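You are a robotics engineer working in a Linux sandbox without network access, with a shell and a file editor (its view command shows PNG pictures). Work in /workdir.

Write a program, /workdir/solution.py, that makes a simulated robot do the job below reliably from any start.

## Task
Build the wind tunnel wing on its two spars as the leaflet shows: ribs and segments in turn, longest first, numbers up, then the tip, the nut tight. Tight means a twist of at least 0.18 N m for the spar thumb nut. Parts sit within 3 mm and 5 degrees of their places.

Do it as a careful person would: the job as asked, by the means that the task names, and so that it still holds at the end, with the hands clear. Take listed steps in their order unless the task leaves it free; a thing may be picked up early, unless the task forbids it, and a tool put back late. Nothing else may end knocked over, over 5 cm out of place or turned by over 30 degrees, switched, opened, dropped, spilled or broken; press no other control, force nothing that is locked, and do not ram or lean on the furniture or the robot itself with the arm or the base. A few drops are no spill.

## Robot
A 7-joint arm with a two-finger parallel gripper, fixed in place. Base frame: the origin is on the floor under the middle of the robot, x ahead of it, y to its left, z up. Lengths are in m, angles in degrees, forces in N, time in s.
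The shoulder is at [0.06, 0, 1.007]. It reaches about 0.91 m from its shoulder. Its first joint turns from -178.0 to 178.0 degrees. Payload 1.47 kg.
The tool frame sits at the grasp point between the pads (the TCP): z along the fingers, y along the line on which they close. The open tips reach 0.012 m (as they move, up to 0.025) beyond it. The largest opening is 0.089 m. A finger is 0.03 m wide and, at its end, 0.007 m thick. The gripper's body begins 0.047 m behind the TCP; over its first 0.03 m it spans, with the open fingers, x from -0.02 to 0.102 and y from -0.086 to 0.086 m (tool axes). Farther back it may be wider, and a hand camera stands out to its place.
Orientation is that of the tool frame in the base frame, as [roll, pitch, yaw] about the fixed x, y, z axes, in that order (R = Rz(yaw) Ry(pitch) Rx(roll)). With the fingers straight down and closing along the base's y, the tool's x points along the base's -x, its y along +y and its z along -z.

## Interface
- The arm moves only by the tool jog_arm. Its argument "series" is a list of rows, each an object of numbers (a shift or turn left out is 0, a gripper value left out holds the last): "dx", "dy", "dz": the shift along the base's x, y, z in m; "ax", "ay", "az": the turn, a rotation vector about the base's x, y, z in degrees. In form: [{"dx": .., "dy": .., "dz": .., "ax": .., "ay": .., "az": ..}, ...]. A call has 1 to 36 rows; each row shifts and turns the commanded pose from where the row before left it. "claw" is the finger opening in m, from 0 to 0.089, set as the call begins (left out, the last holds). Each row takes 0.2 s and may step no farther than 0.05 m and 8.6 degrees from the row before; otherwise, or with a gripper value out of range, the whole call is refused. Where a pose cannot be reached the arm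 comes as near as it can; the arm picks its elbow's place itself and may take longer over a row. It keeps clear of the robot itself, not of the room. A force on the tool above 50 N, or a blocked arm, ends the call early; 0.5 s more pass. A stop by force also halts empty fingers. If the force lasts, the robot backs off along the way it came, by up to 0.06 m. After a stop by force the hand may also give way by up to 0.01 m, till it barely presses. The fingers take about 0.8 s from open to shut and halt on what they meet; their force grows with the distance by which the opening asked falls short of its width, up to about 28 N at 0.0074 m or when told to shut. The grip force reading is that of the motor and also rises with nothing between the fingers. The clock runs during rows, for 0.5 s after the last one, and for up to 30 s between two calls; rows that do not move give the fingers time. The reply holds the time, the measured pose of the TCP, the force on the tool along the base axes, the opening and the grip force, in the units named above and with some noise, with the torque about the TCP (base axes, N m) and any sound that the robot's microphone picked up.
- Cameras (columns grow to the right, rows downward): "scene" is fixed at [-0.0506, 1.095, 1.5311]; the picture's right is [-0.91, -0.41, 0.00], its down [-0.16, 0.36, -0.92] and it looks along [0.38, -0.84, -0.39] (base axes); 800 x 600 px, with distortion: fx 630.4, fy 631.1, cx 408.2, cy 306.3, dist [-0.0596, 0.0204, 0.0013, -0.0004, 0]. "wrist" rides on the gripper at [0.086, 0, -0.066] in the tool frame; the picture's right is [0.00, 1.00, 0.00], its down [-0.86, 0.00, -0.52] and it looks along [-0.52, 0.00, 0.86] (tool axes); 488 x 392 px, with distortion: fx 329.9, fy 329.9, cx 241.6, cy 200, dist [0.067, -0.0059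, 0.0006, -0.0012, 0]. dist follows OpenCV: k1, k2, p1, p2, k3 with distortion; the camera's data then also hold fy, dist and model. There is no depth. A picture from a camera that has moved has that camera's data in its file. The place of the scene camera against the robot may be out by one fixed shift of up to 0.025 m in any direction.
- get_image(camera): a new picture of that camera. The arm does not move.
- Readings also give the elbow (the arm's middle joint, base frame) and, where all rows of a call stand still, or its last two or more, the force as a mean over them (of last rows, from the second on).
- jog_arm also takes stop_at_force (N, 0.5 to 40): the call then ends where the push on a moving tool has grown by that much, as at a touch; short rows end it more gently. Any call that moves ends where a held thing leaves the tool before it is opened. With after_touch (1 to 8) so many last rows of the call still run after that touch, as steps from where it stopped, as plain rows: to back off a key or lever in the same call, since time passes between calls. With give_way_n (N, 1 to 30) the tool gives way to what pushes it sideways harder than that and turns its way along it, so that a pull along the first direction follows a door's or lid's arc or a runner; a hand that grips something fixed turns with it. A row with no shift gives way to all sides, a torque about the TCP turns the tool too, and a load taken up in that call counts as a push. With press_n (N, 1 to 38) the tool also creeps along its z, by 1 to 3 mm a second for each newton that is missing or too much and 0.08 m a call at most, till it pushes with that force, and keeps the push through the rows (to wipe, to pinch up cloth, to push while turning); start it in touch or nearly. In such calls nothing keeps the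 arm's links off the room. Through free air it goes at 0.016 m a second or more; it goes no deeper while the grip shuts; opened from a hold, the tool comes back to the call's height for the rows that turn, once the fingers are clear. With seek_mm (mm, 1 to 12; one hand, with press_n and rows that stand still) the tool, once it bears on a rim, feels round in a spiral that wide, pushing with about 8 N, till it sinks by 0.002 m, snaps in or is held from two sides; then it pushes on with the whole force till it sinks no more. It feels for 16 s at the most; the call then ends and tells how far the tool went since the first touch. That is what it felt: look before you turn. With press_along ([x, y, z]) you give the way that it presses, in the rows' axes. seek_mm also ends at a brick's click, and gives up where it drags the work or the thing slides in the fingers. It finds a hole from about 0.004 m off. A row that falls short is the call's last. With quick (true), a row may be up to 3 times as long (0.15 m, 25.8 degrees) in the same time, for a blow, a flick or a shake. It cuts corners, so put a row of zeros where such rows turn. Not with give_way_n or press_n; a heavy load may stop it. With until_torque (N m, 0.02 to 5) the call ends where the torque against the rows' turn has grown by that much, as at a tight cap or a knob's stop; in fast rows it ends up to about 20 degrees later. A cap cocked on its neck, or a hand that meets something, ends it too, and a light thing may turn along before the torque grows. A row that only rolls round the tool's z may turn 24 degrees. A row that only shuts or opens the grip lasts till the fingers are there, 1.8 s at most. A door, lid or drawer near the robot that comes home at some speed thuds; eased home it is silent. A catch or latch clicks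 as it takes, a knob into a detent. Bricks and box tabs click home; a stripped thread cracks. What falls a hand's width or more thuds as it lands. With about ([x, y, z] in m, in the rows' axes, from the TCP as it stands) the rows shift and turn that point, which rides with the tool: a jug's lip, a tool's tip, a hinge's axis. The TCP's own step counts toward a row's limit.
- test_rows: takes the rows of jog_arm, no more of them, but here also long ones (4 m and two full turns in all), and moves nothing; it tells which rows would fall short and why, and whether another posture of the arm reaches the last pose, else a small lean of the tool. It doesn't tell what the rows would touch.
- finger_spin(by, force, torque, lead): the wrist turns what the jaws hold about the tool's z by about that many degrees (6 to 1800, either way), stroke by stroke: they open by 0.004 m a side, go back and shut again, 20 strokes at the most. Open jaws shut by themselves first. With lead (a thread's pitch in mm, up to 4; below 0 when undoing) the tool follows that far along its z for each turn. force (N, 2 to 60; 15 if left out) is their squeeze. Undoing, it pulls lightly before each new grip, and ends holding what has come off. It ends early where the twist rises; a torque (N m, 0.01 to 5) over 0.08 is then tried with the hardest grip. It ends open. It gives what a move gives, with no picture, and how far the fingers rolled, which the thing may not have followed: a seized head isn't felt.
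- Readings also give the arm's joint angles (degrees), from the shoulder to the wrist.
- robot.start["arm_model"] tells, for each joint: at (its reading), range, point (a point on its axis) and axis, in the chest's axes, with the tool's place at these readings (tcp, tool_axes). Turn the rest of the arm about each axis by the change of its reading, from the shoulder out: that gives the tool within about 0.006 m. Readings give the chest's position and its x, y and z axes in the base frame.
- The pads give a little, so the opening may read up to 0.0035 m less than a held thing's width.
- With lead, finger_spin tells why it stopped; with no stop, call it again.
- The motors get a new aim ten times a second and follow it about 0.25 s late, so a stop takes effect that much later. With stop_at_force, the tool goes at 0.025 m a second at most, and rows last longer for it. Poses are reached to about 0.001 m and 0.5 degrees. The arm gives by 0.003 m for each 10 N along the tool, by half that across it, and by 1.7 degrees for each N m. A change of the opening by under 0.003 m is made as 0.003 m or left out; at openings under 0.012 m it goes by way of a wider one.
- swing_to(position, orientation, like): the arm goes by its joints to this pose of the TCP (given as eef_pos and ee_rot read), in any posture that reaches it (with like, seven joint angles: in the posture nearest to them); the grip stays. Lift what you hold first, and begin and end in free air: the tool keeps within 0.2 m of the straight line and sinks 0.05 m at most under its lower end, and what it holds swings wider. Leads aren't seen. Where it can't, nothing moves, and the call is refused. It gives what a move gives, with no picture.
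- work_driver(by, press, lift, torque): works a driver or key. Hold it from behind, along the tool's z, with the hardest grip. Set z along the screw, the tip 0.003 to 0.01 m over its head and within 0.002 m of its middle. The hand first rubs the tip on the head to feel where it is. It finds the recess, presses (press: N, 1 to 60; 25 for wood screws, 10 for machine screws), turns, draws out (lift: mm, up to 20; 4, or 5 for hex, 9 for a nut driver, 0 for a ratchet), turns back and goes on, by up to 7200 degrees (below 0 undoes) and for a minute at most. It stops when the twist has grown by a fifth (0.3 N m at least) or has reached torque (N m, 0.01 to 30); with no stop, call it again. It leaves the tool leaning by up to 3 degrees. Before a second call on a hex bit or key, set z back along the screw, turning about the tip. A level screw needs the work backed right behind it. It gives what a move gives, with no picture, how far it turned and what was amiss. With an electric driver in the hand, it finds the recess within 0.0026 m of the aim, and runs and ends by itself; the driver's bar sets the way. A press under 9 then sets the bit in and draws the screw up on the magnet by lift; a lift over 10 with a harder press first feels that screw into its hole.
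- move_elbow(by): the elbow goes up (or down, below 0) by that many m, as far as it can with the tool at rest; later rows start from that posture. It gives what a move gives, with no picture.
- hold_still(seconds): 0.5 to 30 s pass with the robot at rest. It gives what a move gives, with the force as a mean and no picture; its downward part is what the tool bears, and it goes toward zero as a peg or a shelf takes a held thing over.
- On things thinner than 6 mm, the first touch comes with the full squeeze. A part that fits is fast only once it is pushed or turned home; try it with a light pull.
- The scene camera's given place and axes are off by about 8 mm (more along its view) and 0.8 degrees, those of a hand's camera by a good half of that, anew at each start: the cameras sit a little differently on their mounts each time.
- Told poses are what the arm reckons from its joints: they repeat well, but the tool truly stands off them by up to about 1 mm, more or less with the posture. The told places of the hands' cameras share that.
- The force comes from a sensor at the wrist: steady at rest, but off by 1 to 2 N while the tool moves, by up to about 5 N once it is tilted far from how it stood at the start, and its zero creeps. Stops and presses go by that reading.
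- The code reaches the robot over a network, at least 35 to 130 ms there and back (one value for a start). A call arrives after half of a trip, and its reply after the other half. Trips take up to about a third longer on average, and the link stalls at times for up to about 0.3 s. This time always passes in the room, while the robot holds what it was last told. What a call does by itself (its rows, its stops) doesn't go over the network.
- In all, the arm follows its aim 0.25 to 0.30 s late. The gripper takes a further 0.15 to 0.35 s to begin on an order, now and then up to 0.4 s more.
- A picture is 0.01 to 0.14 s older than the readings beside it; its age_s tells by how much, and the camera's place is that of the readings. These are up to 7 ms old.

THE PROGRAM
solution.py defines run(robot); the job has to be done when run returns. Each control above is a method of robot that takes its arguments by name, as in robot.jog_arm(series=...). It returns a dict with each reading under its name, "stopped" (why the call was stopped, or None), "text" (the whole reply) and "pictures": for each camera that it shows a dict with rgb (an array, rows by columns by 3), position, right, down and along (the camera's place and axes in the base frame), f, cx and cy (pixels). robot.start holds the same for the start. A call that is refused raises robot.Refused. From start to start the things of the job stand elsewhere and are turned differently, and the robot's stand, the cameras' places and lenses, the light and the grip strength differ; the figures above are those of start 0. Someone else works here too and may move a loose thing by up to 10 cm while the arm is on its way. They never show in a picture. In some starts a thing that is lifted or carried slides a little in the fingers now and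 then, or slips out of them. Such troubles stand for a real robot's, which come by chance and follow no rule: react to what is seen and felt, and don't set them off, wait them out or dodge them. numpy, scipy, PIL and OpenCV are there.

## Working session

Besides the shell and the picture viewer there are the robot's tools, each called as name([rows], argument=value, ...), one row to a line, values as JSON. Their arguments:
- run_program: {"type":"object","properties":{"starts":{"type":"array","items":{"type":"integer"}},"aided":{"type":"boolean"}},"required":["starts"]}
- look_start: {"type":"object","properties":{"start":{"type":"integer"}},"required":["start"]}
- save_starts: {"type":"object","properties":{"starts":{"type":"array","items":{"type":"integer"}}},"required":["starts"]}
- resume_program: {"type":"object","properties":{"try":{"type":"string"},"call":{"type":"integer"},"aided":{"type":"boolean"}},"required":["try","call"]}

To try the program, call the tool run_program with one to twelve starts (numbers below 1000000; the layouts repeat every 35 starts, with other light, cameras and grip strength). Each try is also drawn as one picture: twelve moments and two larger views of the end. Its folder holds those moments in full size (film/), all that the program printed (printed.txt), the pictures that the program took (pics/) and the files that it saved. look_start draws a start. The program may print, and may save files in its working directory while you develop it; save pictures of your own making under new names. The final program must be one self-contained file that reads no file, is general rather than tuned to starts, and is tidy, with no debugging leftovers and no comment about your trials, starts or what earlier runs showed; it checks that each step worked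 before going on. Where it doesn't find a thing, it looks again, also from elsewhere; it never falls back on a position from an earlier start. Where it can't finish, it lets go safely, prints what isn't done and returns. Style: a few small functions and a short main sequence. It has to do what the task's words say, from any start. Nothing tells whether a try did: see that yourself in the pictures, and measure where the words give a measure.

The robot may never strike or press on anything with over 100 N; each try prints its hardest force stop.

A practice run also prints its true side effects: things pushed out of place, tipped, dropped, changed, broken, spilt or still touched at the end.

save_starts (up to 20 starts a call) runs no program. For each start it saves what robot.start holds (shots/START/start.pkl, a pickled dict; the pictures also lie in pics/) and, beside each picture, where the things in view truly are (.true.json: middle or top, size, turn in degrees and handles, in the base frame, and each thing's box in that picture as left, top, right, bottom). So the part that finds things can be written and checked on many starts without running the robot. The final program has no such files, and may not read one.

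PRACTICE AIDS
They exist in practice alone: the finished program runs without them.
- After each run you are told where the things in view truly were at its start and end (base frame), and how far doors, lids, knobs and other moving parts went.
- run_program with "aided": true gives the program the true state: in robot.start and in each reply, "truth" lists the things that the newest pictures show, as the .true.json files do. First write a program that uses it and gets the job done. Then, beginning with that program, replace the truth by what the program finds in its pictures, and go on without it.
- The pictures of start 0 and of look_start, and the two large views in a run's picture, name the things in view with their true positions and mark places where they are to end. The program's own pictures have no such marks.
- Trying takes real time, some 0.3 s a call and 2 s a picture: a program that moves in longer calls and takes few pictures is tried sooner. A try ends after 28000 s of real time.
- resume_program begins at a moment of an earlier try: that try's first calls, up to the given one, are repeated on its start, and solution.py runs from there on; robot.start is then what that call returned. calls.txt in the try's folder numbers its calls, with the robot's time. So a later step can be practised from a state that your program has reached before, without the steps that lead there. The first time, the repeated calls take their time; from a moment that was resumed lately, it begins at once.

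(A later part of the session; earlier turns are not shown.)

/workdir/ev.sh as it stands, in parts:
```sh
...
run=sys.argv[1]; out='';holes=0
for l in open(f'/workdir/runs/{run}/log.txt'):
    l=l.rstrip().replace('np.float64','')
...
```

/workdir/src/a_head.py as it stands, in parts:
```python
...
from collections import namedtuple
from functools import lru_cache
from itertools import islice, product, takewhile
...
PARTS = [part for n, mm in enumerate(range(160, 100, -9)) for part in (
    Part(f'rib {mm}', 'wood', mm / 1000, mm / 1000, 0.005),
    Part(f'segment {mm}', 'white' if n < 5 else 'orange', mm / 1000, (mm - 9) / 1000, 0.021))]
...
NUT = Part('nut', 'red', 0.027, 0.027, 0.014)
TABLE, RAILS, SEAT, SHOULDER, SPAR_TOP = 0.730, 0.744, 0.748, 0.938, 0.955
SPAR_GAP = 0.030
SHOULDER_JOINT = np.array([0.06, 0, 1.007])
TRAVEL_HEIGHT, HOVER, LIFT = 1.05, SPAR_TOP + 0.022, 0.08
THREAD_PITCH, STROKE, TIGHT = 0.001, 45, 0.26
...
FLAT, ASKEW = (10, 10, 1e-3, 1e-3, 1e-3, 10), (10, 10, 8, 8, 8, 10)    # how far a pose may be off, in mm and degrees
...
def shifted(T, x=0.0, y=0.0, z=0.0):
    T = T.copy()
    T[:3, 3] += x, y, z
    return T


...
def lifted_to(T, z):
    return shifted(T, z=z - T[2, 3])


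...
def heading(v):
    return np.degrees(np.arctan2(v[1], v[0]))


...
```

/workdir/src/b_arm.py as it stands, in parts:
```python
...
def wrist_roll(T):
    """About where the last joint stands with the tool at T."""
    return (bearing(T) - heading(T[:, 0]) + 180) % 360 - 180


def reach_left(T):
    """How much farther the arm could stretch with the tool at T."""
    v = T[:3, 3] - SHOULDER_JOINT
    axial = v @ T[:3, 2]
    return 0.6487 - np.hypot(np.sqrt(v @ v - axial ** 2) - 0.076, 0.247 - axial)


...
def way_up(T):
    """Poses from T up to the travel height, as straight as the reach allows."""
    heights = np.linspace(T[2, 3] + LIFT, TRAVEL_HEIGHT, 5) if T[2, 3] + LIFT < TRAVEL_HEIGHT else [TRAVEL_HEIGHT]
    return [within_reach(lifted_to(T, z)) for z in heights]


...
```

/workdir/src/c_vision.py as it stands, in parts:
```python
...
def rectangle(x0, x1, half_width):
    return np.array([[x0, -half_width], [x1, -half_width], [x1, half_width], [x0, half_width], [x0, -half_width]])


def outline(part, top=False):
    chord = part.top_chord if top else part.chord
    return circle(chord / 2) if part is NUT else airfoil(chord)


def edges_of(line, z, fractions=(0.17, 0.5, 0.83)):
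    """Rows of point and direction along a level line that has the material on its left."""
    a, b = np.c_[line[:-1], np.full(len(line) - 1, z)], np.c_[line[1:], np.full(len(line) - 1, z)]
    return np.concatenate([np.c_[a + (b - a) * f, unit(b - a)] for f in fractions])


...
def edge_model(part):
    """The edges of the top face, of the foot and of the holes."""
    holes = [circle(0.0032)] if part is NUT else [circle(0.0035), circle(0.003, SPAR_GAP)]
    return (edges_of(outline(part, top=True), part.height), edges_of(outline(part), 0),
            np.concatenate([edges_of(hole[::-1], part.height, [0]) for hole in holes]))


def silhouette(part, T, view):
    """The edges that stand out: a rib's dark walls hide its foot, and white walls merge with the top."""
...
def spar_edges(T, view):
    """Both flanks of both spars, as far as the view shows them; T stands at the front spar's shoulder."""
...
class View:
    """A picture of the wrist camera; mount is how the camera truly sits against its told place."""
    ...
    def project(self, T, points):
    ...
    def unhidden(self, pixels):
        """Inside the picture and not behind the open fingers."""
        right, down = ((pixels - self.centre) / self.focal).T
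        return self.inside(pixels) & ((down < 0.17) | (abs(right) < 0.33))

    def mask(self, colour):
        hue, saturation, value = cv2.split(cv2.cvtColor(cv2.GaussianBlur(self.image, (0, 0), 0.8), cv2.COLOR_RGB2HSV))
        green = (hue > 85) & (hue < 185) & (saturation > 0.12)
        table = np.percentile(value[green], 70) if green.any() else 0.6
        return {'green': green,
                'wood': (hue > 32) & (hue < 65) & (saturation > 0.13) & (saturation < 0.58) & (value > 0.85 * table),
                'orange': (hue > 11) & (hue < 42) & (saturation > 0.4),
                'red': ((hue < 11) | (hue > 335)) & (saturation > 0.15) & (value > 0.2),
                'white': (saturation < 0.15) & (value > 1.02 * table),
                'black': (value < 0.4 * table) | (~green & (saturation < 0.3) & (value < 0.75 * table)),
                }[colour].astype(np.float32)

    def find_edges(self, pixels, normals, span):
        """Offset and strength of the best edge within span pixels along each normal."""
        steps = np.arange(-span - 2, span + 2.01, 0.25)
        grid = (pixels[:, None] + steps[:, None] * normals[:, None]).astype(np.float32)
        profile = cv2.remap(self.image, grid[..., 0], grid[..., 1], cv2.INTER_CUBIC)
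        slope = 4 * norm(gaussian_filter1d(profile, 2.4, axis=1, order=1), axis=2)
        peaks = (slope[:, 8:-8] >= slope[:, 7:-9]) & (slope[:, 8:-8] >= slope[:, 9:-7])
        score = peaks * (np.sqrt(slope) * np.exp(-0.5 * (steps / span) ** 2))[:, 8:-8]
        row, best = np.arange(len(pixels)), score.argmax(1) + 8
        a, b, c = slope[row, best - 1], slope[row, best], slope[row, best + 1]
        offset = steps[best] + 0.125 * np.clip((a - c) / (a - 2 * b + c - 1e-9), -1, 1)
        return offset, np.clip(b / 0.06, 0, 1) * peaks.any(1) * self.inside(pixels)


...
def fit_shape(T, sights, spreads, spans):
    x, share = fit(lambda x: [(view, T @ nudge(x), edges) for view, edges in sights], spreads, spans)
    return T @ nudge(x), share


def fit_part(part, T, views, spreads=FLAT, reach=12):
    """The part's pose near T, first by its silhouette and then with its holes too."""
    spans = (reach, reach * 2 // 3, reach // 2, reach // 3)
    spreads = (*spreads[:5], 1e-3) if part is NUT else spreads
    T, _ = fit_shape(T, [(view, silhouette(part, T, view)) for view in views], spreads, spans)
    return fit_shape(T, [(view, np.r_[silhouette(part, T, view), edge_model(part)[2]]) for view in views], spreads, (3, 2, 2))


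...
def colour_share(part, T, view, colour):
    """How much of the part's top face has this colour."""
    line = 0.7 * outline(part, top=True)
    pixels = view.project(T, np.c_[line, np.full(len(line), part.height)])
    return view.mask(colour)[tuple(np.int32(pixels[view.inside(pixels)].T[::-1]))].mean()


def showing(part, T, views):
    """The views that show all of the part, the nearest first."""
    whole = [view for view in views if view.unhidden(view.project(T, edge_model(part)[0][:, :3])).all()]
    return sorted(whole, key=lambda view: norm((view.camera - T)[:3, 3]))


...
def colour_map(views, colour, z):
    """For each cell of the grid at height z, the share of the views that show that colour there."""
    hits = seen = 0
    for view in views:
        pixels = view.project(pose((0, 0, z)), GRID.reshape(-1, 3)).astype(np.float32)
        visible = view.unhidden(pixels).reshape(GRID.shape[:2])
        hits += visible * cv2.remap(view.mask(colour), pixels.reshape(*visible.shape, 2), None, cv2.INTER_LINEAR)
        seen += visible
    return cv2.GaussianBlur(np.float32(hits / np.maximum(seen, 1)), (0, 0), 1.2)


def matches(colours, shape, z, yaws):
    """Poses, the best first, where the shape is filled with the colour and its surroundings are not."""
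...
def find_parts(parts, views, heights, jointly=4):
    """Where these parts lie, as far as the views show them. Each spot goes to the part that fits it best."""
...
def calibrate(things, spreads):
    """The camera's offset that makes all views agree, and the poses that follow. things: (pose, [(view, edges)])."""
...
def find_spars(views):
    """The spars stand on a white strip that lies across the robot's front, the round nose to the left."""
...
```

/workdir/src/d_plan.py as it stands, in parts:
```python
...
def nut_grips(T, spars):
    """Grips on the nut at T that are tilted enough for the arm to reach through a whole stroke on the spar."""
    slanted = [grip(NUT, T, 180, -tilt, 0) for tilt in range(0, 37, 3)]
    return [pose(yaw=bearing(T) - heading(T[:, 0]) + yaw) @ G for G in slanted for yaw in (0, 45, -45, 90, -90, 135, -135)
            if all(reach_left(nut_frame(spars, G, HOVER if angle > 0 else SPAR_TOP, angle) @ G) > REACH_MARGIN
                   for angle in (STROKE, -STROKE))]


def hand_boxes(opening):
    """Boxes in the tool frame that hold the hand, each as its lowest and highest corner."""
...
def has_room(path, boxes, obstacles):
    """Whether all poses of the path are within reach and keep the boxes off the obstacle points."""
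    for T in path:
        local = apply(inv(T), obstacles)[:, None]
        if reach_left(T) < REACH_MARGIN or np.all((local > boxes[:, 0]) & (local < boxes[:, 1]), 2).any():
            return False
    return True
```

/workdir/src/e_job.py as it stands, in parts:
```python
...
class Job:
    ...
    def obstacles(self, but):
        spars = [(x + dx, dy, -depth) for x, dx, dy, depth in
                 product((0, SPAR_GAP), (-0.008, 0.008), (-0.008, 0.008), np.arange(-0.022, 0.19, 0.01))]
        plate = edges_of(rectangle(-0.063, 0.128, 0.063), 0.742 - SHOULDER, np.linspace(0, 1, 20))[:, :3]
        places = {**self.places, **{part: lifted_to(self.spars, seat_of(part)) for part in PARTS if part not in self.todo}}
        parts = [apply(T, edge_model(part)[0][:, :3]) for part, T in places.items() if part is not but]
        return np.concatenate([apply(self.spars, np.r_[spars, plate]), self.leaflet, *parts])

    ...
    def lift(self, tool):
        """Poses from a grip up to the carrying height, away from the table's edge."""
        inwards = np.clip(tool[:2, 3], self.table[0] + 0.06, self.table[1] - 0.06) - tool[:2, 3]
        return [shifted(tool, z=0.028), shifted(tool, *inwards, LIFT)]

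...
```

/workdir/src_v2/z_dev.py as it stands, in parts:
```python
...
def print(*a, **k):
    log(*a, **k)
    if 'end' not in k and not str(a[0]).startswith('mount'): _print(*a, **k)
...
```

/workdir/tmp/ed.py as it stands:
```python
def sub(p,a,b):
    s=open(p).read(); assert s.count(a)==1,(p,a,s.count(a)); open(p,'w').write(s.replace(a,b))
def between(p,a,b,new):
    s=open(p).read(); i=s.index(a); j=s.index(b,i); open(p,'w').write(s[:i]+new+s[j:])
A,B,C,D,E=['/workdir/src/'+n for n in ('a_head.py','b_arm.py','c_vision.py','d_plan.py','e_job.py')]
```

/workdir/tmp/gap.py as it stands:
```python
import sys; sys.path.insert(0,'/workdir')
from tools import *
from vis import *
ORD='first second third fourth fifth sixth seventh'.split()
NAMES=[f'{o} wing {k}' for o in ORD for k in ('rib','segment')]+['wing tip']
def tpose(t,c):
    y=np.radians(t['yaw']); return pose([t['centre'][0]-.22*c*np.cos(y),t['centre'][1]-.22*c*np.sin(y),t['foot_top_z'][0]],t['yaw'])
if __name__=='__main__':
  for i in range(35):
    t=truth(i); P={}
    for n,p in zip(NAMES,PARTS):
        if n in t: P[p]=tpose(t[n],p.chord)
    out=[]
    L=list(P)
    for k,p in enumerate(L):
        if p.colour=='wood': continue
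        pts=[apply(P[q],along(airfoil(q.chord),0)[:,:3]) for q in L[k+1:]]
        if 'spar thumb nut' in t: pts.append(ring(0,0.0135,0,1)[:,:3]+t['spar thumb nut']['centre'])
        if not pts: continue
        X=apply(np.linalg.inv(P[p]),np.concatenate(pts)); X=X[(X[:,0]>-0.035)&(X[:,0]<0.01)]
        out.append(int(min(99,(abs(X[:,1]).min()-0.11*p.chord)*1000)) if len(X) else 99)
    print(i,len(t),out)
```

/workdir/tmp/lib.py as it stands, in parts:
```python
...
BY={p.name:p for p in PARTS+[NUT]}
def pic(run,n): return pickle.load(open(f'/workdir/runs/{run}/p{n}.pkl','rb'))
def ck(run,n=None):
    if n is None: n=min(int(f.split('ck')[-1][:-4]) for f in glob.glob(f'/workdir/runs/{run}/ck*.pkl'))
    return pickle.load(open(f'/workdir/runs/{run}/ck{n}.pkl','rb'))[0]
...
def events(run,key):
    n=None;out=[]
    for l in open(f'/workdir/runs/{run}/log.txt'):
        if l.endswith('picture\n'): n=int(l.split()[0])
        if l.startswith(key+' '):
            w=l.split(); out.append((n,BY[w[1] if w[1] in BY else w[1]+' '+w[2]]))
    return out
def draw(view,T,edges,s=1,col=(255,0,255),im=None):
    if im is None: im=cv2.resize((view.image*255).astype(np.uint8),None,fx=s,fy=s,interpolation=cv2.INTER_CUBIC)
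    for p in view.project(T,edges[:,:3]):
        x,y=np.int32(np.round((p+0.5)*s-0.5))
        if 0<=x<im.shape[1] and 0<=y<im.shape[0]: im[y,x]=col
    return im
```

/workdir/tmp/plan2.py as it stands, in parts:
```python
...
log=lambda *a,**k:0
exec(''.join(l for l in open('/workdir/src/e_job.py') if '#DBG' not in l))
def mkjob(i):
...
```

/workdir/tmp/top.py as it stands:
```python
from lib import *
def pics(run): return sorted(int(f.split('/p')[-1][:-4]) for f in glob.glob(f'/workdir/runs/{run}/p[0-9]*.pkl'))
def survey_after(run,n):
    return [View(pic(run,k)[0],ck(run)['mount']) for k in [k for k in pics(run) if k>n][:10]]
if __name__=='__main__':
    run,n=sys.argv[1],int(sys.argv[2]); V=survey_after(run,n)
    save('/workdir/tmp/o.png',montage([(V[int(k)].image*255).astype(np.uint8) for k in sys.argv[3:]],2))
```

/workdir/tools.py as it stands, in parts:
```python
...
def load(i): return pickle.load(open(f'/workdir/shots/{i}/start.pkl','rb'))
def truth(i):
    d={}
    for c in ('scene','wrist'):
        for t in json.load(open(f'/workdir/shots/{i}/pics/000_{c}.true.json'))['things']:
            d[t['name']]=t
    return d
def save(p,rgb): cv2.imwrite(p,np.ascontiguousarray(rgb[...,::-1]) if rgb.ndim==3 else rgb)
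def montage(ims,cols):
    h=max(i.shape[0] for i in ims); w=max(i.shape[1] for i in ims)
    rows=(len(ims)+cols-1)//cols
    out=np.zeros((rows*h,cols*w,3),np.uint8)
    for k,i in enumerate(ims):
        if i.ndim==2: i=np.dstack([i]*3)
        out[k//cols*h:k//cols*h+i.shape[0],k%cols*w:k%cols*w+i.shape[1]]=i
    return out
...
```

run_program(starts=[141,154,162,164,170,169])

```text
start 141: the program ran to its end; ended at 32 s after 30 calls; force stops 0; side effects: none; picture: runs/027_start141/film.png
truly, at the start (base frame, m): first wing rib middle [0.483, 0.133, 0.746], turned 5.0 degrees; first wing segment middle [0.491, -0.255, 0.74], turned 5.0 degrees; second wing rib middle [0.473, 0.251, 0.746], turned 5.0 degrees; second wing segment middle [0.465, -0.527, 0.741], turned 25.0 degrees; third wing rib middle [0.498, -0.043, 0.746], turned 5.0 degrees; third wing segment middle [0.648, -0.438, 0.74], turned -140.0 degrees; fourth wing rib middle [0.488, 0.075, 0.746], turned 5.0 degrees; fourth wing segment middle [0.501, -0.614, 0.74], turned 5.0 degrees; fifth wing rib middle [0.503, -0.102, 0.746], turned 5.0 degrees; fifth wing segment middle [0.654, -0.298, 0.74], turned -177.0 degrees; sixth wing rib middle [0.493, 0.016, 0.746], turned 5.0 degrees; sixth wing segment middle [0.489, -0.398, 0.74], turned 172.0 degrees; seventh wing rib middle [0.478, 0.192, 0.746], turned 5.0 degrees; seventh wing segment middle [0.495, -0.335, 0.74], turned -7.0 degrees; wing tip middle [0.517, -0.168, 0.736], turned 14.0 degrees; spar thumb nut middle [0.385, -0.165, 0.737], turned 170.0 degrees
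truly, at the end (base frame, m): first wing rib middle [0.483, 0.133, 0.746], turned 5.0 degrees; first wing segment middle [0.491, -0.255, 0.74], turned 5.0 degrees; second wing rib middle [0.473, 0.251, 0.746], turned 5.0 degrees; second wing segment middle [0.465, -0.527, 0.741], turned 25.0 degrees; third wing rib middle [0.498, -0.043, 0.746], turned 5.0 degrees; third wing segment middle [0.648, -0.438, 0.74], turned -140.0 degrees; fourth wing rib middle [0.488, 0.075, 0.746], turned 5.0 degrees; fourth wing segment middle [0.501, -0.614, 0.74], turned 5.0 degrees; fifth wing rib middle [0.503, -0.102, 0.746], turned 5.0 degrees; fifth wing segment middle [0.654, -0.298, 0.74], turned -177.0 degrees; sixth wing rib middle [0.493, 0.016, 0.746], turned 5.0 degrees; sixth wing segment middle [0.489, -0.398, 0.74], turned 172.0 degrees; seventh wing rib middle [0.478, 0.192, 0.746], turned 5.0 degrees; seventh wing segment middle [0.495, -0.335, 0.74], turned -7.0 degrees; wing tip middle [0.517, -0.168, 0.736], turned 14.0 degrees; spar thumb nut middle [0.385, -0.165, 0.737], turned 170.0 degrees
Stopped: the spars are not to be seen. Not done: rib 160, segment 160, rib 151, segment 151, rib 142, segment 142, rib 133, segment 133, rib 124, segment 124, rib 115, segment 115, rib 106, segment 106, tip, nut.

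start 154: the program ran to its end; ended at 1239 s after 761 calls; force stops 0; side effects: none; picture: runs/027_start154/film.png
truly, at the start (base frame, m): first wing rib middle [0.574, 0.249, 0.746], turned 3.0 degrees; first wing segment middle [0.617, -0.153, 0.74], turned -175.0 degrees; second wing rib middle [0.568, 0.367, 0.746], turned 3.0 degrees; second wing segment middle [0.627, -0.371, 0.741], turned -1.0 degrees; third wing rib middle [0.582, 0.072, 0.746], turned 3.0 degrees; third wing segment middle [0.565, -0.239, 0.74], turned 10.0 degrees; fourth wing rib middle [0.577, 0.19, 0.746], turned 3.0 degrees; fifth wing rib middle [0.585, 0.014, 0.746], turned 3.0 degrees; fifth wing segment middle [0.574, -0.089, 0.741], turned -8.0 degrees; sixth wing rib middle [0.579, 0.131, 0.746], turned 3.0 degrees; sixth wing segment middle [0.715, -0.269, 0.74], turned 149.0 degrees; seventh wing rib middle [0.571, 0.308, 0.746], turned 3.0 degrees; seventh wing segment middle [0.538, -0.319, 0.74], turned 7.0 degrees; wing tip middle [0.738, 0.151, 0.736], turned -53.0 degrees; spar thumb nut middle [0.759, -0.191, 0.737], turned -115.0 degrees
truly, at the end (base frame, m): first wing segment middle [0.752, -0.021, 0.763], turned -90.0 degrees; second wing rib middle [0.751, -0.019, 0.776], turned -90.0 degrees; second wing segment middle [0.752, -0.019, 0.789], turned -90.0 degrees; third wing rib middle [0.751, -0.016, 0.802], turned -90.0 degrees; third wing segment middle [0.751, -0.016, 0.815], turned -90.0 degrees; fourth wing rib middle [0.751, -0.014, 0.828], turned -90.0 degrees; fourth wing segment middle [0.751, -0.014, 0.841], turned -90.0 degrees; fifth wing rib middle [0.751, -0.012, 0.854], turned -91.0 degrees; fifth wing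 segment middle [0.751, -0.013, 0.866], turned -90.0 degrees; sixth wing rib middle [0.751, -0.011, 0.879], turned -90.0 degrees; sixth wing segment middle [0.751, -0.011, 0.892], turned -90.0 degrees; seventh wing segment middle [0.751, -0.008, 0.918], turned -89.0 degrees; wing tip middle [0.751, -0.006, 0.935], turned -91.0 degrees; spar thumb nut middle [0.728, -0.266, 0.737], turned -102.0 degrees; rib board middle [0.577, 0.19, 0.737], turned -87.0 degrees
nut: it is no longer where it was
nut: no grip reaches it
nut: no grip reaches it
nut: no grip reaches it
nut: no grip reaches it
nut: no grip reaches it
nut: no grip reaches it
nut: no grip reaches it
Stopped: nut could not be put on. Not done: nut.

start 162: the program ran to its end; ended at 1542 s after 871 calls; force stops 0; side effects: none; picture: runs/027_start162/film.png
truly, at the start (base frame, m): first wing rib middle [0.605, 0.289, 0.746], turned 3.0 degrees; first wing segment middle [0.556, -0.129, 0.74], turned 1.0 degrees; second wing rib middle [0.599, 0.407, 0.746], turned 3.0 degrees; second wing segment middle [0.728, -0.37, 0.741], turned -94.0 degrees; third wing rib middle [0.614, 0.112, 0.746], turned 3.0 degrees; third wing segment middle [0.481, -0.36, 0.74], turned -86.0 degrees; fourth wing rib middle [0.608, 0.23, 0.746], turned 3.0 degrees; fourth wing segment middle [0.731, -0.146, 0.74], turned -15.0 degrees; fifth wing rib middle [0.617, 0.053, 0.746], turned 3.0 degrees; fifth wing segment middle [0.604, -0.073, 0.741], turned 6.0 degrees; sixth wing rib middle [0.611, 0.171, 0.746], turned 3.0 degrees; sixth wing segment middle [0.594, -0.352, 0.74], turned 174.0 degrees; seventh wing rib middle [0.602, 0.348, 0.746], turned 3.0 degrees; seventh wing segment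 middle [0.586, -0.213, 0.74], turned -28.0 degrees; wing tip middle [0.588, -0.005, 0.736], turned -2.0 degrees; spar thumb nut middle [0.658, -0.296, 0.737], turned 5.0 degrees
truly, at the end (base frame, m): first wing rib middle [0.751, -0.021, 0.75], turned -90.0 degrees; first wing segment middle [0.751, -0.021, 0.763], turned -90.0 degrees; second wing rib middle [0.752, -0.019, 0.776], turned -90.0 degrees; second wing segment middle [0.751, -0.019, 0.789], turned -90.0 degrees; third wing rib middle [0.751, -0.017, 0.802], turned -90.0 degrees; third wing segment middle [0.751, -0.016, 0.815], turned -89.0 degrees; fourth wing rib middle [0.751, -0.014, 0.828], turned -89.0 degrees; fourth wing segment middle [0.752, -0.014, 0.841], turned -89.0 degrees; fifth wing rib middle [0.752, -0.012, 0.854], turned -89.0 degrees; fifth wing segment middle [0.751, -0.012, 0.867], turned -89.0 degrees; sixth wing rib middle [0.751, -0.01, 0.88], turned -89.0 degrees; sixth wing segment middle [0.751, -0.011, 0.893], turned -90.0 degrees; seventh wing rib middle [0.751, -0.008, 0.906], turned -90.0 degrees; seventh wing segment middle [0.751, -0.008, 0.919], turned -90.0 degrees; wing tip middle [0.751, -0.006, 0.935], turned -90.0 degrees; spar thumb nut middle [0.751, 0.015, 0.948], turned 79.0 degrees
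tip: it did not get to the spars
nut: the grip did not hold

start 164: the program ran to its end; ended at 1771 s after 1006 calls; force stops 0; side effects: none; picture: runs/027_start164/film.png
truly, at the start (base frame, m): first wing rib middle [0.51, 0.295, 0.746], turned -2.0 degrees; first wing segment middle [0.642, -0.141, 0.74], turned -177.0 degrees; second wing rib middle [0.514, 0.413, 0.746], turned -2.0 degrees; second wing segment middle [0.509, -0.071, 0.741], turned -177.0 degrees; third wing rib middle [0.504, 0.118, 0.746], turned -2.0 degrees; third wing segment middle [0.531, -0.251, 0.74], turned 0.0 degrees; fourth wing rib middle [0.508, 0.236, 0.746], turned -2.0 degrees; fourth wing segment middle [0.413, -0.236, 0.74], turned -103.0 degrees; fifth wing rib middle [0.502, 0.059, 0.746], turned -2.0 degrees; fifth wing segment middle [0.682, -0.238, 0.74], turned -165.0 degrees; sixth wing rib middle [0.506, 0.177, 0.746], turned -2.0 degrees; sixth wing segment middle [0.592, -0.339, 0.74], turned -13.0 degrees; seventh wing rib middle [0.512, 0.354, 0.746], turned -2.0 degrees; seventh wing segment middle [0.539, -0.207, 0.74], turned 0.0 degrees; wing tip middle [0.564, -0.01, 0.736], turned 16.0 degrees; spar thumb nut middle [0.714, -0.354, 0.737], turned -32.0 degrees
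truly, at the end (base frame, m): first wing rib middle [0.702, -0.021, 0.75], turned -89.0 degrees; first wing segment middle [0.701, -0.02, 0.763], turned -90.0 degrees; second wing rib middle [0.702, -0.018, 0.776], turned -90.0 degrees; second wing segment middle [0.702, -0.018, 0.789], turned -90.0 degrees; third wing rib middle [0.702, -0.016, 0.802], turned -90.0 degrees; third wing segment middle [0.701, -0.016, 0.815], turned -90.0 degrees; fourth wing rib middle [0.701, -0.015, 0.828], turned -90.0 degrees; fourth wing segment middle [0.7, -0.014, 0.841], turned -91.0 degrees; fifth wing rib middle [0.702, -0.012, 0.854], turned -90.0 degrees; fifth wing segment middle [0.701, -0.012, 0.867], turned -90.0 degrees; sixth wing rib middle [0.701, -0.01, 0.88], turned -91.0 degrees; sixth wing segment middle [0.701, -0.01, 0.893], turned -90.0 degrees; seventh wing rib middle [0.701, -0.008, 0.906], turned -90.0 degrees; seventh wing segment middle [0.701, -0.008, 0.919], turned -90.0 degrees; wing tip middle [0.701, -0.006, 0.935], turned -90.0 degrees; spar thumb nut middle [0.701, 0.015, 0.948], turned 95.0 degrees
rib 160: it does not go onto the spars
rib 133: it did not get to the spars
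segment 133: it did not get to the spars
segment 133: the grip did not hold
rib 106: it did not get to the spars

start 170: the program ran to its end; ended at 1335 s after 744 calls; force stops 0; side effects: none; picture: runs/027_start170/film.png
truly, at the start (base frame, m): first wing rib middle [0.512, 0.197, 0.746], turned -5.0 degrees; first wing segment middle [0.533, -0.146, 0.74], turned 20.0 degrees; second wing rib middle [0.523, 0.315, 0.746], turned -5.0 degrees; second wing segment middle [0.541, -0.407, 0.741], turned 0.0 degrees; third wing rib middle [0.497, 0.021, 0.746], turned -5.0 degrees; third wing segment middle [0.531, -0.327, 0.74], turned 0.0 degrees; fourth wing rib middle [0.507, 0.138, 0.746], turned -5.0 degrees; fifth wing rib middle [0.491, -0.038, 0.746], turned -5.0 degrees; fifth wing segment middle [0.693, -0.292, 0.74], turned -3.0 degrees; sixth wing rib middle [0.502, 0.08, 0.746], turned -5.0 degrees; sixth wing segment middle [0.549, -0.255, 0.74], turned -158.0 degrees; seventh wing rib middle [0.517, 0.256, 0.746], turned -5.0 degrees; wing tip middle [0.635, 0.18, 0.736], turned 87.0 degrees; spar thumb nut middle [0.759, -0.196, 0.737], turned 107.0 degrees
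truly, at the end (base frame, m): first wing rib middle [0.701, -0.071, 0.75], turned -91.0 degrees; first wing segment middle [0.701, -0.071, 0.763], turned -91.0 degrees; second wing rib middle [0.701, -0.069, 0.776], turned -91.0 degrees; second wing segment middle [0.701, -0.068, 0.789], turned -90.0 degrees; third wing rib middle [0.701, -0.066, 0.802], turned -90.0 degrees; third wing segment middle [0.701, -0.066, 0.815], turned -90.0 degrees; fourth wing rib middle [0.701, -0.064, 0.828], turned -90.0 degrees; fourth wing segment middle [0.701, -0.065, 0.841], turned -90.0 degrees; fifth wing rib middle [0.701, -0.063, 0.854], turned -90.0 degrees; fifth wing segment middle [0.701, -0.063, 0.867], turned -90.0 degrees; sixth wing rib middle [0.701, -0.061, 0.88], turned -90.0 degrees; sixth wing segment middle [0.701, -0.061, 0.893], turned -90.0 degrees; seventh wing rib middle [0.701, -0.059, 0.906], turned -90.0 degrees; seventh wing segment middle [0.701, -0.058, 0.919], turned -90.0 degrees; wing tip middle [0.701, -0.057, 0.935], turned -90.0 degrees; spar thumb nut middle [0.701, -0.035, 0.948], turned 125.0 degrees

start 169: the program ran to its end; ended at 1320 s after 747 calls; force stops 0; side effects: none; picture: runs/027_start169/film.png
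truly, at the start (base frame, m): first wing rib middle [0.421, 0.327, 0.746], turned 0.0 degrees; first wing segment middle [0.465, -0.106, 0.74], turned -17.0 degrees; second wing rib middle [0.42, 0.445, 0.746], turned 0.0 degrees; second wing segment middle [0.426, -0.322, 0.741], turned -7.0 degrees; third wing rib middle [0.421, 0.15, 0.746], turned 0.0 degrees; third wing segment middle [0.396, -0.188, 0.74], turned -3.0 degrees; fourth wing rib middle [0.421, 0.268, 0.746], turned 0.0 degrees; fourth wing segment middle [0.397, -0.386, 0.74], turned -1.0 degrees; fifth wing rib middle [0.421, 0.091, 0.746], turned 0.0 degrees; fifth wing segment middle [0.475, -0.001, 0.74], turned -154.0 degrees; sixth wing rib middle [0.421, 0.209, 0.746], turned 0.0 degrees; sixth wing segment middle [0.438, -0.255, 0.74], turned -6.0 degrees; seventh wing rib middle [0.42, 0.386, 0.746], turned 0.0 degrees; seventh wing segment middle [0.584, -0.298, 0.74], turned 106.0 degrees; wing tip middle [0.632, -0.117, 0.736], turned -115.0 degrees; spar thumb nut middle [0.352, -0.109, 0.737], turned 172.0 degrees
truly, at the end (base frame, m): first wing rib middle [0.601, 0.03, 0.75], turned -90.0 degrees; first wing segment middle [0.602, 0.03, 0.763], turned -89.0 degrees; second wing rib middle [0.602, 0.032, 0.776], turned -88.0 degrees; second wing segment middle [0.602, 0.032, 0.789], turned -88.0 degrees; third wing rib middle [0.601, 0.034, 0.802], turned -90.0 degrees; third wing segment middle [0.601, 0.034, 0.815], turned -89.0 degrees; fourth wing rib middle [0.601, 0.035, 0.828], turned -91.0 degrees; fourth wing segment middle [0.601, 0.035, 0.841], turned -91.0 degrees; fifth wing rib middle [0.601, 0.037, 0.854], turned -91.0 degrees; fifth wing segment middle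 [0.601, 0.038, 0.867], turned -92.0 degrees; sixth wing rib middle [0.6, 0.04, 0.88], turned -90.0 degrees; sixth wing segment middle [0.601, 0.04, 0.893], turned -90.0 degrees; seventh wing rib middle [0.6, 0.042, 0.906], turned -90.0 degrees; seventh wing segment middle [0.601, 0.042, 0.919], turned -90.0 degrees; wing tip middle [0.601, 0.044, 0.935], turned -90.0 degrees; spar thumb nut middle [0.601, 0.065, 0.948], turned -98.0 degrees
```

```bash
cd /workdir && for s in 154 162 164 170 169; do echo == $s; ./ev.sh 027_start$s '^nut|:|HANG|askew|B.*B.*B' | sed 's/|seated\([^|]*\)/|S\1/; s/|ck[0-9]*//g; s/held //; s/; commanded[^|]*//g' | grep -v '^[a-z]* [0-9]* [^:]*![0-9]*: thud[^:]*$' | cut -c1-330; done
```

```text
== 154
rib 133 18|s0.94|s0.91|[0.2 -0.2 -0.9] [-0.6 0 0.4] 0.81|B953.2|B937.6|B937.6|r898 886 0.29|S -0.7 0.64 0.84 0.0
nut [-8 -4 0] 45|s0.89|askew [-2.5 -1.5 -0]|s0.17|nut: it is no longer where it was <survey>|nut: no grip reaches it <survey>|nut: no grip reaches it <survey>|nut: no grip reaches it <survey>|nut: no grip reaches it <survey>|nut: no grip reaches it <survey>|nut: no grip reaches it <survey>|nut: no grip reaches it|Stopped: nut co
== 162
seg 106 6|s0.87|s0.59|askew [4.9 15.4 0.4]|[-2 0.4 -6.1] [2.7 -14.8 0.7] 0.87|r915 909 0.81|S -0.5 0.81 0.87 0.0
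tip 2|s0.89|s0.73 !487:16: thing left tool|tip: it did not get to the spars <survey>
nut [-3 -5 -0] 0|s0.81|s0.79 !560:5: thing left tool|nut: the grip did not hold <survey>
nut [-3 -5 0] 0|s0.84|s0.8|[-0.8 0.5 -1] [0.5 -1 -0] 0.75|y[-1 -0.3]|thread at 946.8 5 4 4 3 6 4 6 5 1 3 4 4 5 1 2 3 -3 4 1 1 2 2 1 -1 2 3 2 !839:19: torque grew by amount asked|S -0.9 0.75 1.0 0.0
== 164
rib 160 -144|s0.89|s0.8|[-2.1 -0.2 1] [-0.2 0.2 0.1] 0.88|B956.1|y[0 -0.6]|y[-0.1 -0.6]|B946.6|y[-0.2 -1]|B945.0|y[0.1 -0.9]|B943.8|y[-0.1 -0.7]|B943.5|B943.4|rib 160: it does not go onto the spars
rib 133 -150|s0.91|s0.81 !289:19: thing left tool|rib 133: it did not get to the spars <survey>
seg 133 -108|s0.9|s0.84 !364:26: thing left tool|segment 133: it did not get to the spars <survey>
seg 133 -66|s0.92|s0.85 !410:5: thing left tool|segment 133: the grip did not hold <survey>
rib 106 -139|s0.92|s0.89 !610:12: thing left tool|rib 106: it did not get to the spars <survey>
nut [-14 -4 -0] 45|s0.77|s0.79|[0.4 -0.6 0.6] [-0.8 -0.8 -0.1] 0.75|B955.4|y[-0.7 -0.8]|thread at 948.3 3 -1 2 0 1 1 0 -1 0 1 1 1 1 0 -3 0 -1 -2 -1 -2 -1 0 -3 1 -3 0 2 !980:16: torque grew by amount asked|S 1.0 0.65 0.41 0.59
== 170
nut [15 -26 -0] -45|s0.77|s0.83|high road|[0.3 0 -3.6] [-0.4 -2.6 -0] 0.65|thread at 947.8 1 -1 1 0 9 3 4 -3 -2 1 1 1 3 4 6 1 1 2 5 7 6 3 6 9 9 1 3 !737:18: torque grew by amount asked|S 0.2 0.71 0.65 0.47
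== 169
nut 0|s0.77|s0.88|askew [-0.4 -2 -0]|[0 -0.1 -1.6] [-0.2 0.7 0] 0.89|B953.0|thread at 946.2 -1 -1 -2 -3 -1 2 -2 -3 0 1 2 -2 -1 -2 -1 -3 -3 -2 -2 -1 -1 -3 -3 -2 -2 -4 -3 !740:19: torque grew by amount asked|S -0.7 0.69 1.0 0.0
```

```bash
cd /workdir && cat runs/027_start141/log.txt | grep -v '^  ' | cut -c1-200; cat > tmp/v2.py <<'E'
from top import *
run='027_start141'
P=[pic(run,n)[0] for n in pics(run)]
mount=np.eye(4)
for _ in range(2):
    views=[View(p,mount) for p in P]
    ribs=find_parts(PARTS[:-1:2],views,[RAILS],1)
    things=[(T,[(v,edge_model(r)[0]) for v in showing(r,T,views)]) for r,T in ribs.items()]
    mount=mount@calibrate(things,(4,4,4,.6,.6,.6))[0]
views=[View(p,mount) for p in P]
pickle.dump(mount,open('m141.pkl','wb'))
strip = rectangle(-0.053, 0.118, 0.024)
cm=colour_map(views,'white',SEAT)
for T in islice(matches(cm, strip, SEAT, range(-120, -59, 2)), 6):
    edges = edges_of(strip, 0, np.linspace(0.1, 0.9, 12))
    seeing = [view for view in views if view.unhidden(view.project(T, edges[:, :3])).mean() > 0.8]
    print(T[:2,3],heading(T[:,0]),len(seeing))
    if seeing:
        T, s = fit_shape(T, [(view, edges) for view in seeing], FLAT, (8, 5, 3, 2)); print('  strip',T[:2,3],heading(T[:,0]),s)
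        T = lifted_to(T, SHOULDER)
        T,s=fit_shape(T, [(view, spar_edges(T, view)) for view in seeing], FLAT, (8, 5, 3, 2, 2)); print('  spars',T[:2,3],heading(T[:,0]),s)
save('o.png',montage([(views[2].image*255).astype(np.uint8),np.uint8(255*views[2].mask('white'))],2))
E
cd tmp; python3 v2.py
```

```text
rib 124 0.88 [0.71]; rib 151 0.86 [0.76]; rib 142 0.84 [0.72]; rib 115 0.52 [0.32]; mount [ 2.26 -0.26  9.86  0.21 -0.07  0.53] 0.86
rib 151 0.97 [0.68]; rib 142 0.97 [0.64]; rib 124 0.96 [0.64]; rib 106 0.53 [0.44]; mount [ 0.25 -0.07  0.01 -0.01 -0.03  0.01] 0.83
rib 142 0.96 [0.95]; segment 151 0.95 [0.94]; segment 115 0.95 [0.95]; segment 133 0.95 [0.9]; rib 124 0.95 [0.72]; segment 106 0.95 [0.94]; rib 151 0.95 [0.94]; segment 142 0.93 [0.88]; tip 0.91 []; 
[ 0.764 -0.362] -89.99999999999999 2
  strip [ 0.7654 -0.3646] -90.0180215871346 0.2903179902949962
  spars [ 0.7725 -0.3673] -83.88956225671525 0.272472626172811
[ 0.77 -0.41] -59.99999999999999 0
[ 0.671 -0.395] -119.99999999999999 1
  strip [ 0.6789 -0.3967] -121.26407724127331 0.21811748133543352
  spars [ 0.6843 -0.3968] -126.57243134641882 0.15856306641541784
[ 0.851 -0.38 ] -119.99999999999999 0
[ 0.767 -0.233] -94.0 1
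  strip [ 0.7653 -0.2357] -89.78881274739628 0.5154207353344228
  spars [ 0.7586 -0.2327] -99.98803258748462 0.17475578633441632
[ 0.809 -0.365] -88.0 1
  strip [ 0.8043 -0.3701] -84.18798937506016 0.3062851835789388
  spars [ 0.8049 -0.3707] -74.9419457211611 0.3984402132465739
```

View /workdir/tmp/o.png

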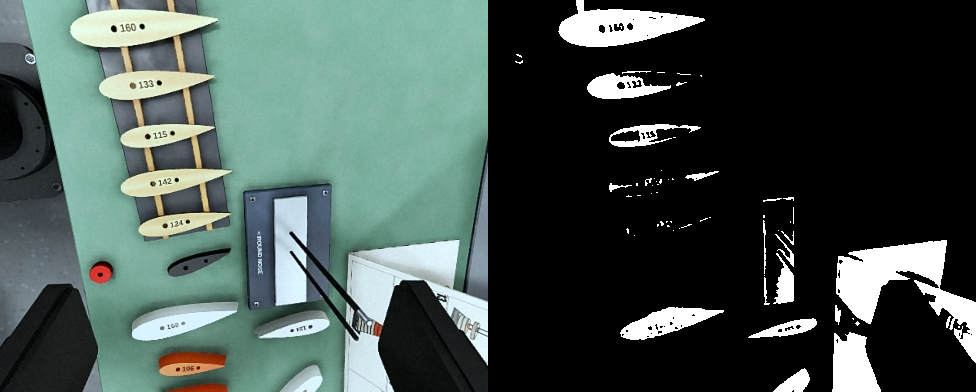

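```bash
cd /workdir/tmp && cat > col2.py <<'E'
from top import *
from gap import NAMES,tpose
import re
np.set_printoptions(precision=2)
def hsv(c): return cv2.cvtColor(np.float32([[c]]),cv2.COLOR_RGB2HSV)[0,0]
def table_colour(v):
    h,s,_=cv2.split(cv2.cvtColor(v.image,cv2.COLOR_RGB2HSV)); g=(h>85)&(h<185)&(s>0.12)
    return np.median(v.image[g],0)
CAN=np.array([0.42,0.60,0.49])
for run in sorted(glob.glob('/workdir/runs/02[347]_*')):
    run=run.split('/')[-1]; st=int(run.split('start')[1])
    mount=ck(run)['mount'] if st!=141 else pickle.load(open('m141.pkl','rb'))
    V=[View(pic(run,n)[0],mount) for n in pics(run)[:10]]
    t=truth(st%35); P={p:tpose(t[n],p.chord if p is not NUT else 0) for n,p in zip(NAMES+['spar thumb nut'],PARTS+[NUT]) if n in t}
    acc={}
    for v in V:
        tc=table_colour(v)
        for p,T in P.items():
            if showing(p,T,[v]):
                line=0.6*outline(p,True); px=np.int32(v.project(T,np.c_[line,np.full(len(line),p.height)]))
                acc.setdefault(p.colour,[]).append(hsv(np.median(v.image[px[:,1],px[:,0]],0)/tc*CAN))
    tc=np.median([table_colour(v) for v in V],0)
    f=lambda a:'%.0f-%.0f'%(a.min(),a.max())
    A={k:np.array(a)*[1,100,100] for k,a in acc.items()}
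    print(st,tc,'wood',*[f(A['wood'][:,i]) for i in range(3)],'| white',f(A['white'][:,1]),f(A['white'][:,2]),'| or',*[f(A['orange'][:,i]) for i in range(2)],'| blk',*[f(A['black'][:,i]) for i in (1,2)],'| red',f((A['red'][:,0]+180)%360-180),f(A['red'][:,1]))
E
python3 col2.py
```

```text
0 [0.47 0.63 0.52] wood 48-62 27-44 73-90 | white 7-8 87-107 | or 20-31 69-78 | blk 6-8 12-37 | red 2-4 83-90
16 [0.45 0.65 0.59] wood 42-57 27-49 66-103 | white 7-12 84-111 | or 19-31 65-79 | blk 7-10 19-33 | red 2-3 82-93
29 [0.46 0.63 0.56] wood 53-62 23-36 72-89 | white 6-9 89-101 | or 27-34 64-72 | blk 7-10 25-35 | red 2-31 16-91
31 [0.39 0.55 0.47] wood 42-56 24-48 76-100 | white 3-9 96-117 | or 23-30 68-76 | blk 6-7 21-29 | red 2-8 10-89
105 [0.47 0.64 0.56] wood 49-70 27-42 72-95 | white 6-8 82-105 | or 18-31 72-79 | blk 5-9 11-43 | red 2-4 78-92
134 [0.45 0.61 0.55] wood 51-57 24-35 78-88 | white 7-8 89-99 | or 28-35 62-73 | blk 8-9 24-28 | red 3-19 27-86
136 [0.51 0.67 0.55] wood 43-84 19-48 67-90 | white 6-8 84-102 | or 23-35 68-77 | blk 7-9 19-28 | red 3-154 4-90
141 [0.47 0.65 0.59] wood 54-79 21-37 68-88 | white 10-12 83-99 | or 29-38 57-71 | blk 7-10 26-29 | red 3-23 14-86
154 [0.52 0.7  0.61] wood 49-63 25-40 72-86 | white 7-8 82-93 | or 29-44 57-68 | blk 12-15 24-30 | red 3-4 77-91Traceback (most recent call last):
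  File "/workdir/tmp/col2.py", line 25, in <module>
    print(st,tc,'wood',*[f(A['wood'][:,i]) for i in range(3)],'| white',f(A['white'][:,1]),f(A['white'][:,2]),'| or',*[f(A['orange'][:,i]) for i in range(2)],'| blk',*[f(A['black'][:,i]) for i in (1,2)],'| red',f((A['red'][:,0]+180)%360-180),f(A['red'][:,1]))
                                                                                                                                                                                                                      ~^^^^^^^
KeyError: 'red'
```

```bash
cd /workdir/tmp && python3 - <<'E'
s=open('col2.py').read()
s=s.replace("CAN=np.array([0.42,0.60,0.49])","CAN=np.array([0.455,0.60,0.50]); W=[]")
s=s.replace("acc.setdefault(p.colour,[]).append(hsv(np.median(v.image[px[:,1],px[:,0]],0)/tc*CAN))",
"c=np.median(v.image[px[:,1],px[:,0]],0); g=CAN/tc; g/=g.min(); acc.setdefault(p.colour,[]).append(hsv(np.minimum(c*g,1))/[1,1,(tc*g).max()]); (p.colour=='white' and c.max()<0.97) and W.append(tc/c*c[1]/tc[1]*0.6)")
s=s.replace("    print(st,tc,","    A.setdefault('red',np.zeros((1,3)))\n    print(st,")
s+="print(np.mean(W,0),np.std(W,0),len(W))\n"
s=s.replace("precision=2","precision=3")
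open('col2.py','w').write(s)
E
python3 col2.py
```

```text
0 wood 40-48 31-47 131-161 | white 0-4 147-178 | or 18-28 71-79 | blk 0-3 21-63 | red 2-3 84-91
16 wood 35-60 18-52 119-170 | white 0-6 128-170 | or 20-36 61-77 | blk 1-5 33-55 | red 2-3 80-93
29 wood 42-60 24-40 131-147 | white 0-7 141-161 | or 28-33 66-71 | blk 1-3 41-58 | red 2-31 13-91
31 wood 35-42 27-51 137-180 | white 0-4 159-193 | or 20-29 69-78 | blk 1-3 35-48 | red -1-2 16-90
105 wood 41-60 24-46 131-166 | white 0-7 136-166 | or 16-31 72-81 | blk 1-3 18-73 | red 2-4 78-92
134 wood 39-49 27-39 140-159 | white 3-9 148-166 | or 25-32 64-74 | blk 1-2 40-47 | red 3-15 27-87
136 wood 36-60 18-51 120-163 | white 0-3 140-170 | or 20-31 70-79 | blk 1-2 31-47 | red 2-60 1-90
141 wood 43-60 16-41 122-157 | white 0-3 133-164 | or 25-35 60-73 | blk 1-2 43-50 | red 3-11 17-87
154 wood 40-60 23-44 130-146 | white 0-0 128-146 | or 29-43 57-67 | blk 4-8 40-49 | red 2-4 77-91
162 wood 37-60 22-51 130-157 | white 0-11 139-160 | or 19-33 62-79 | blk 1-5 23-53 | red 0-0 0-0
164 wood 36-48 29-50 131-170 | white 0-5 148-195 | or 19-27 68-79 | blk 3-4 30-49 | red 1-4 73-93
169 wood 48-60 18-31 122-140 | white 0-3 122-141 | or 32-44 53-65 | blk 1-3 44-57 | red 3-14 30-87
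170 wood 38-60 20-50 121-154 | white 0-4 144-163 | or 26-32 57-72 | blk 1-3 37-44 | red 2-3 78-91
[0.446 0.6   0.52 ] [0.007 0.    0.011] 43
```

```bash
cd /workdir/tmp && python3 - <<'E'
from ed import *
between(C,"    def mask(self, colour):","    def find_edges(",'''    @cached_property
    def masks(self):
        """Where the picture shows each colour, once it is white-balanced on the table top."""
        image = cv2.GaussianBlur(self.image, (0, 0), 0.8)
        hue, saturation, _ = cv2.split(cv2.cvtColor(image, cv2.COLOR_RGB2HSV))
        green = (hue > 85) & (hue < 190) & (saturation > 0.12)
        gain = TABLE_COLOUR / np.median(image[green], 0) if green.sum() > 2000 else np.ones(3)
        image = np.float32(np.minimum(image * gain / gain.min(), 1))
        hue, saturation, value = cv2.split(cv2.cvtColor(image, cv2.COLOR_RGB2HSV))
        table = np.percentile(value[green], 70) if green.sum() > 2000 else 0.6
        return {'green': green,
                'wood': (hue > 28) & (hue < 70) & (saturation > 0.12) & (saturation < 0.58) & (value > 0.85 * table),
                'orange': (hue > 11) & (hue < 50) & (saturation > 0.48),
                'red': ((hue < 11) | (hue > 335)) & (saturation > 0.15) & (value > 0.2),
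                'white': (saturation < 0.13) & (value > 1.02 * table),
                'black': (value < 0.4 * table) | (~green & (saturation < 0.3) & (value < 0.75 * table))}

''')
sub(C,"view.mask(colour)[tuple","view.masks[colour][tuple")
sub(C,"cv2.remap(view.mask(colour),","cv2.remap(np.float32(view.masks[colour]),")
sub(A,"from functools import lru_cache","from functools import cached_property, lru_cache")
sub(A,"SPAR_GAP = 0.030\n","SPAR_GAP = 0.030\nTABLE_COLOUR = np.array([0.446, 0.6, 0.52])\n")
E
cat > v2.py <<'E'
from top import *
log=lambda *a,**k:0
exec(''.join(l for l in open('/workdir/src/e_job.py') if '#DBG' not in l))
V=[View(pic('027_start141',n)[0],pickle.load(open('m141.pkl','rb'))) for n in pics('027_start141')]
print('141',find_spars(V)[:3,3],len(find_parts(PARTS+[NUT],V,[TABLE,RAILS])))
run='027_start154'
n=max(int(f.split('ck')[-1][:-4]) for f in glob.glob(f'/workdir/runs/{run}/ck*.pkl')); c=ck(run,n)
n2=events(run,'seen')[-1][0]
V=survey_after(run,n2); P=find_parts([NUT],V,[TABLE,RAILS]); print(P[NUT])
j=Job.__new__(Job); j.__dict__.update(c); j.todo=[NUT]; j.places={}
T=P[NUT]; print(j.table, j.leaflet[0], j.leaflet[-20])
for G in nut_grips(T,j.spars)[:40:7]:
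    path = [T @ G, shifted(T @ G, z=LIFT), *j.lift(T @ G), *way_up(T @ G)]
    print(round(wrist_roll(T@G)),[round(reach_left(x),3) for x in path],[has_room([x],hand_boxes(0.037),j.obstacles(NUT)) for x in path])
run='027_start162'; ev=[n for n,p in events(run,'seen') if p.name=='segment 106']
print([l for l in open(f'/workdir/runs/{run}/log.txt') if l.startswith('seen segment 106')])
p=BY['segment 106']; T=ck(run)['places'][p.name]; ims=[]
for n in ev:
    v=View(pic(run,n)[0],ck(run)['mount']); F,s=fit_part(p,T,[v]); print((F-T)[:3,3],s)
    ims.append(draw(v,T,np.r_[silhouette(p,T,v),edge_model(p)[2]],1,(0,0,255)))
save('o.png',montage(ims,2))
E
python3 v2.py
```

```text
141 [ 0.651  -0.1346  0.938 ] 15
[[ 0.6647 -0.0467  0.7457  0.8468]
 [ 0.0361  0.9989  0.0303 -0.242 ]
 [-0.7462  0.0068  0.6656  0.7456]
 [ 0.      0.      0.      1.    ]]
[[ 0.455 -0.482]
 [ 0.968  0.445]] [ 0.8086 -0.3795  0.73  ] [0.8254 0.1002 0.73  ]
7 [np.float64(-0.291), np.float64(-0.294), np.float64(-0.291), np.float64(-0.294), np.float64(0.008), np.float64(0.008), np.float64(0.008), np.float64(0.008), np.float64(0.007)] [False, False, False, False, True, True, True, True, True]
5 [np.float64(-0.278), np.float64(-0.281), np.float64(-0.279), np.float64(-0.281), np.float64(0.008), np.float64(0.008), np.float64(0.008), np.float64(0.007), np.float64(0.009)] [False, False, False, False, True, True, True, True, True]
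4 [np.float64(-0.265), np.float64(-0.268), np.float64(-0.265), np.float64(-0.268), np.float64(0.009), np.float64(0.008), np.float64(0.008), np.float64(0.007), np.float64(0.009)] [False, False, False, False, True, True, True, True, True]
3 [np.float64(-0.251), np.float64(-0.255), np.float64(-0.252), np.float64(-0.255), np.float64(0.01), np.float64(0.009), np.float64(0.008), np.float64(0.007), np.float64(0.009)] [False, False, False, False, True, True, True, True, True]
2 [np.float64(-0.238), np.float64(-0.242), np.float64(-0.238), np.float64(-0.242), np.float64(0.007), np.float64(0.006), np.float64(0.009), np.float64(0.007), np.float64(0.009)] [False, False, False, False, True, True, True, True, True]
1 [np.float64(-0.224), np.float64(-0.228), np.float64(-0.225), np.float64(-0.228), np.float64(0.009), np.float64(0.007), np.float64(0.006), np.float64(0.008), np.float64(0.006)] [False, False, False, False, True, True, True, True, True]
['seen segment 106 [ 0.5646 -0.2022  0.73  ] -28.35 0.87 []\n', 'seen segment 106 [ 0.5677 -0.2054  0.7334] -28.33 0.59 []\n']
[-0.0005  0.0002 -0.    ] 0.8752780947862864
[-0.0007  0.0002 -0.    ] 0.47919625508136865
```

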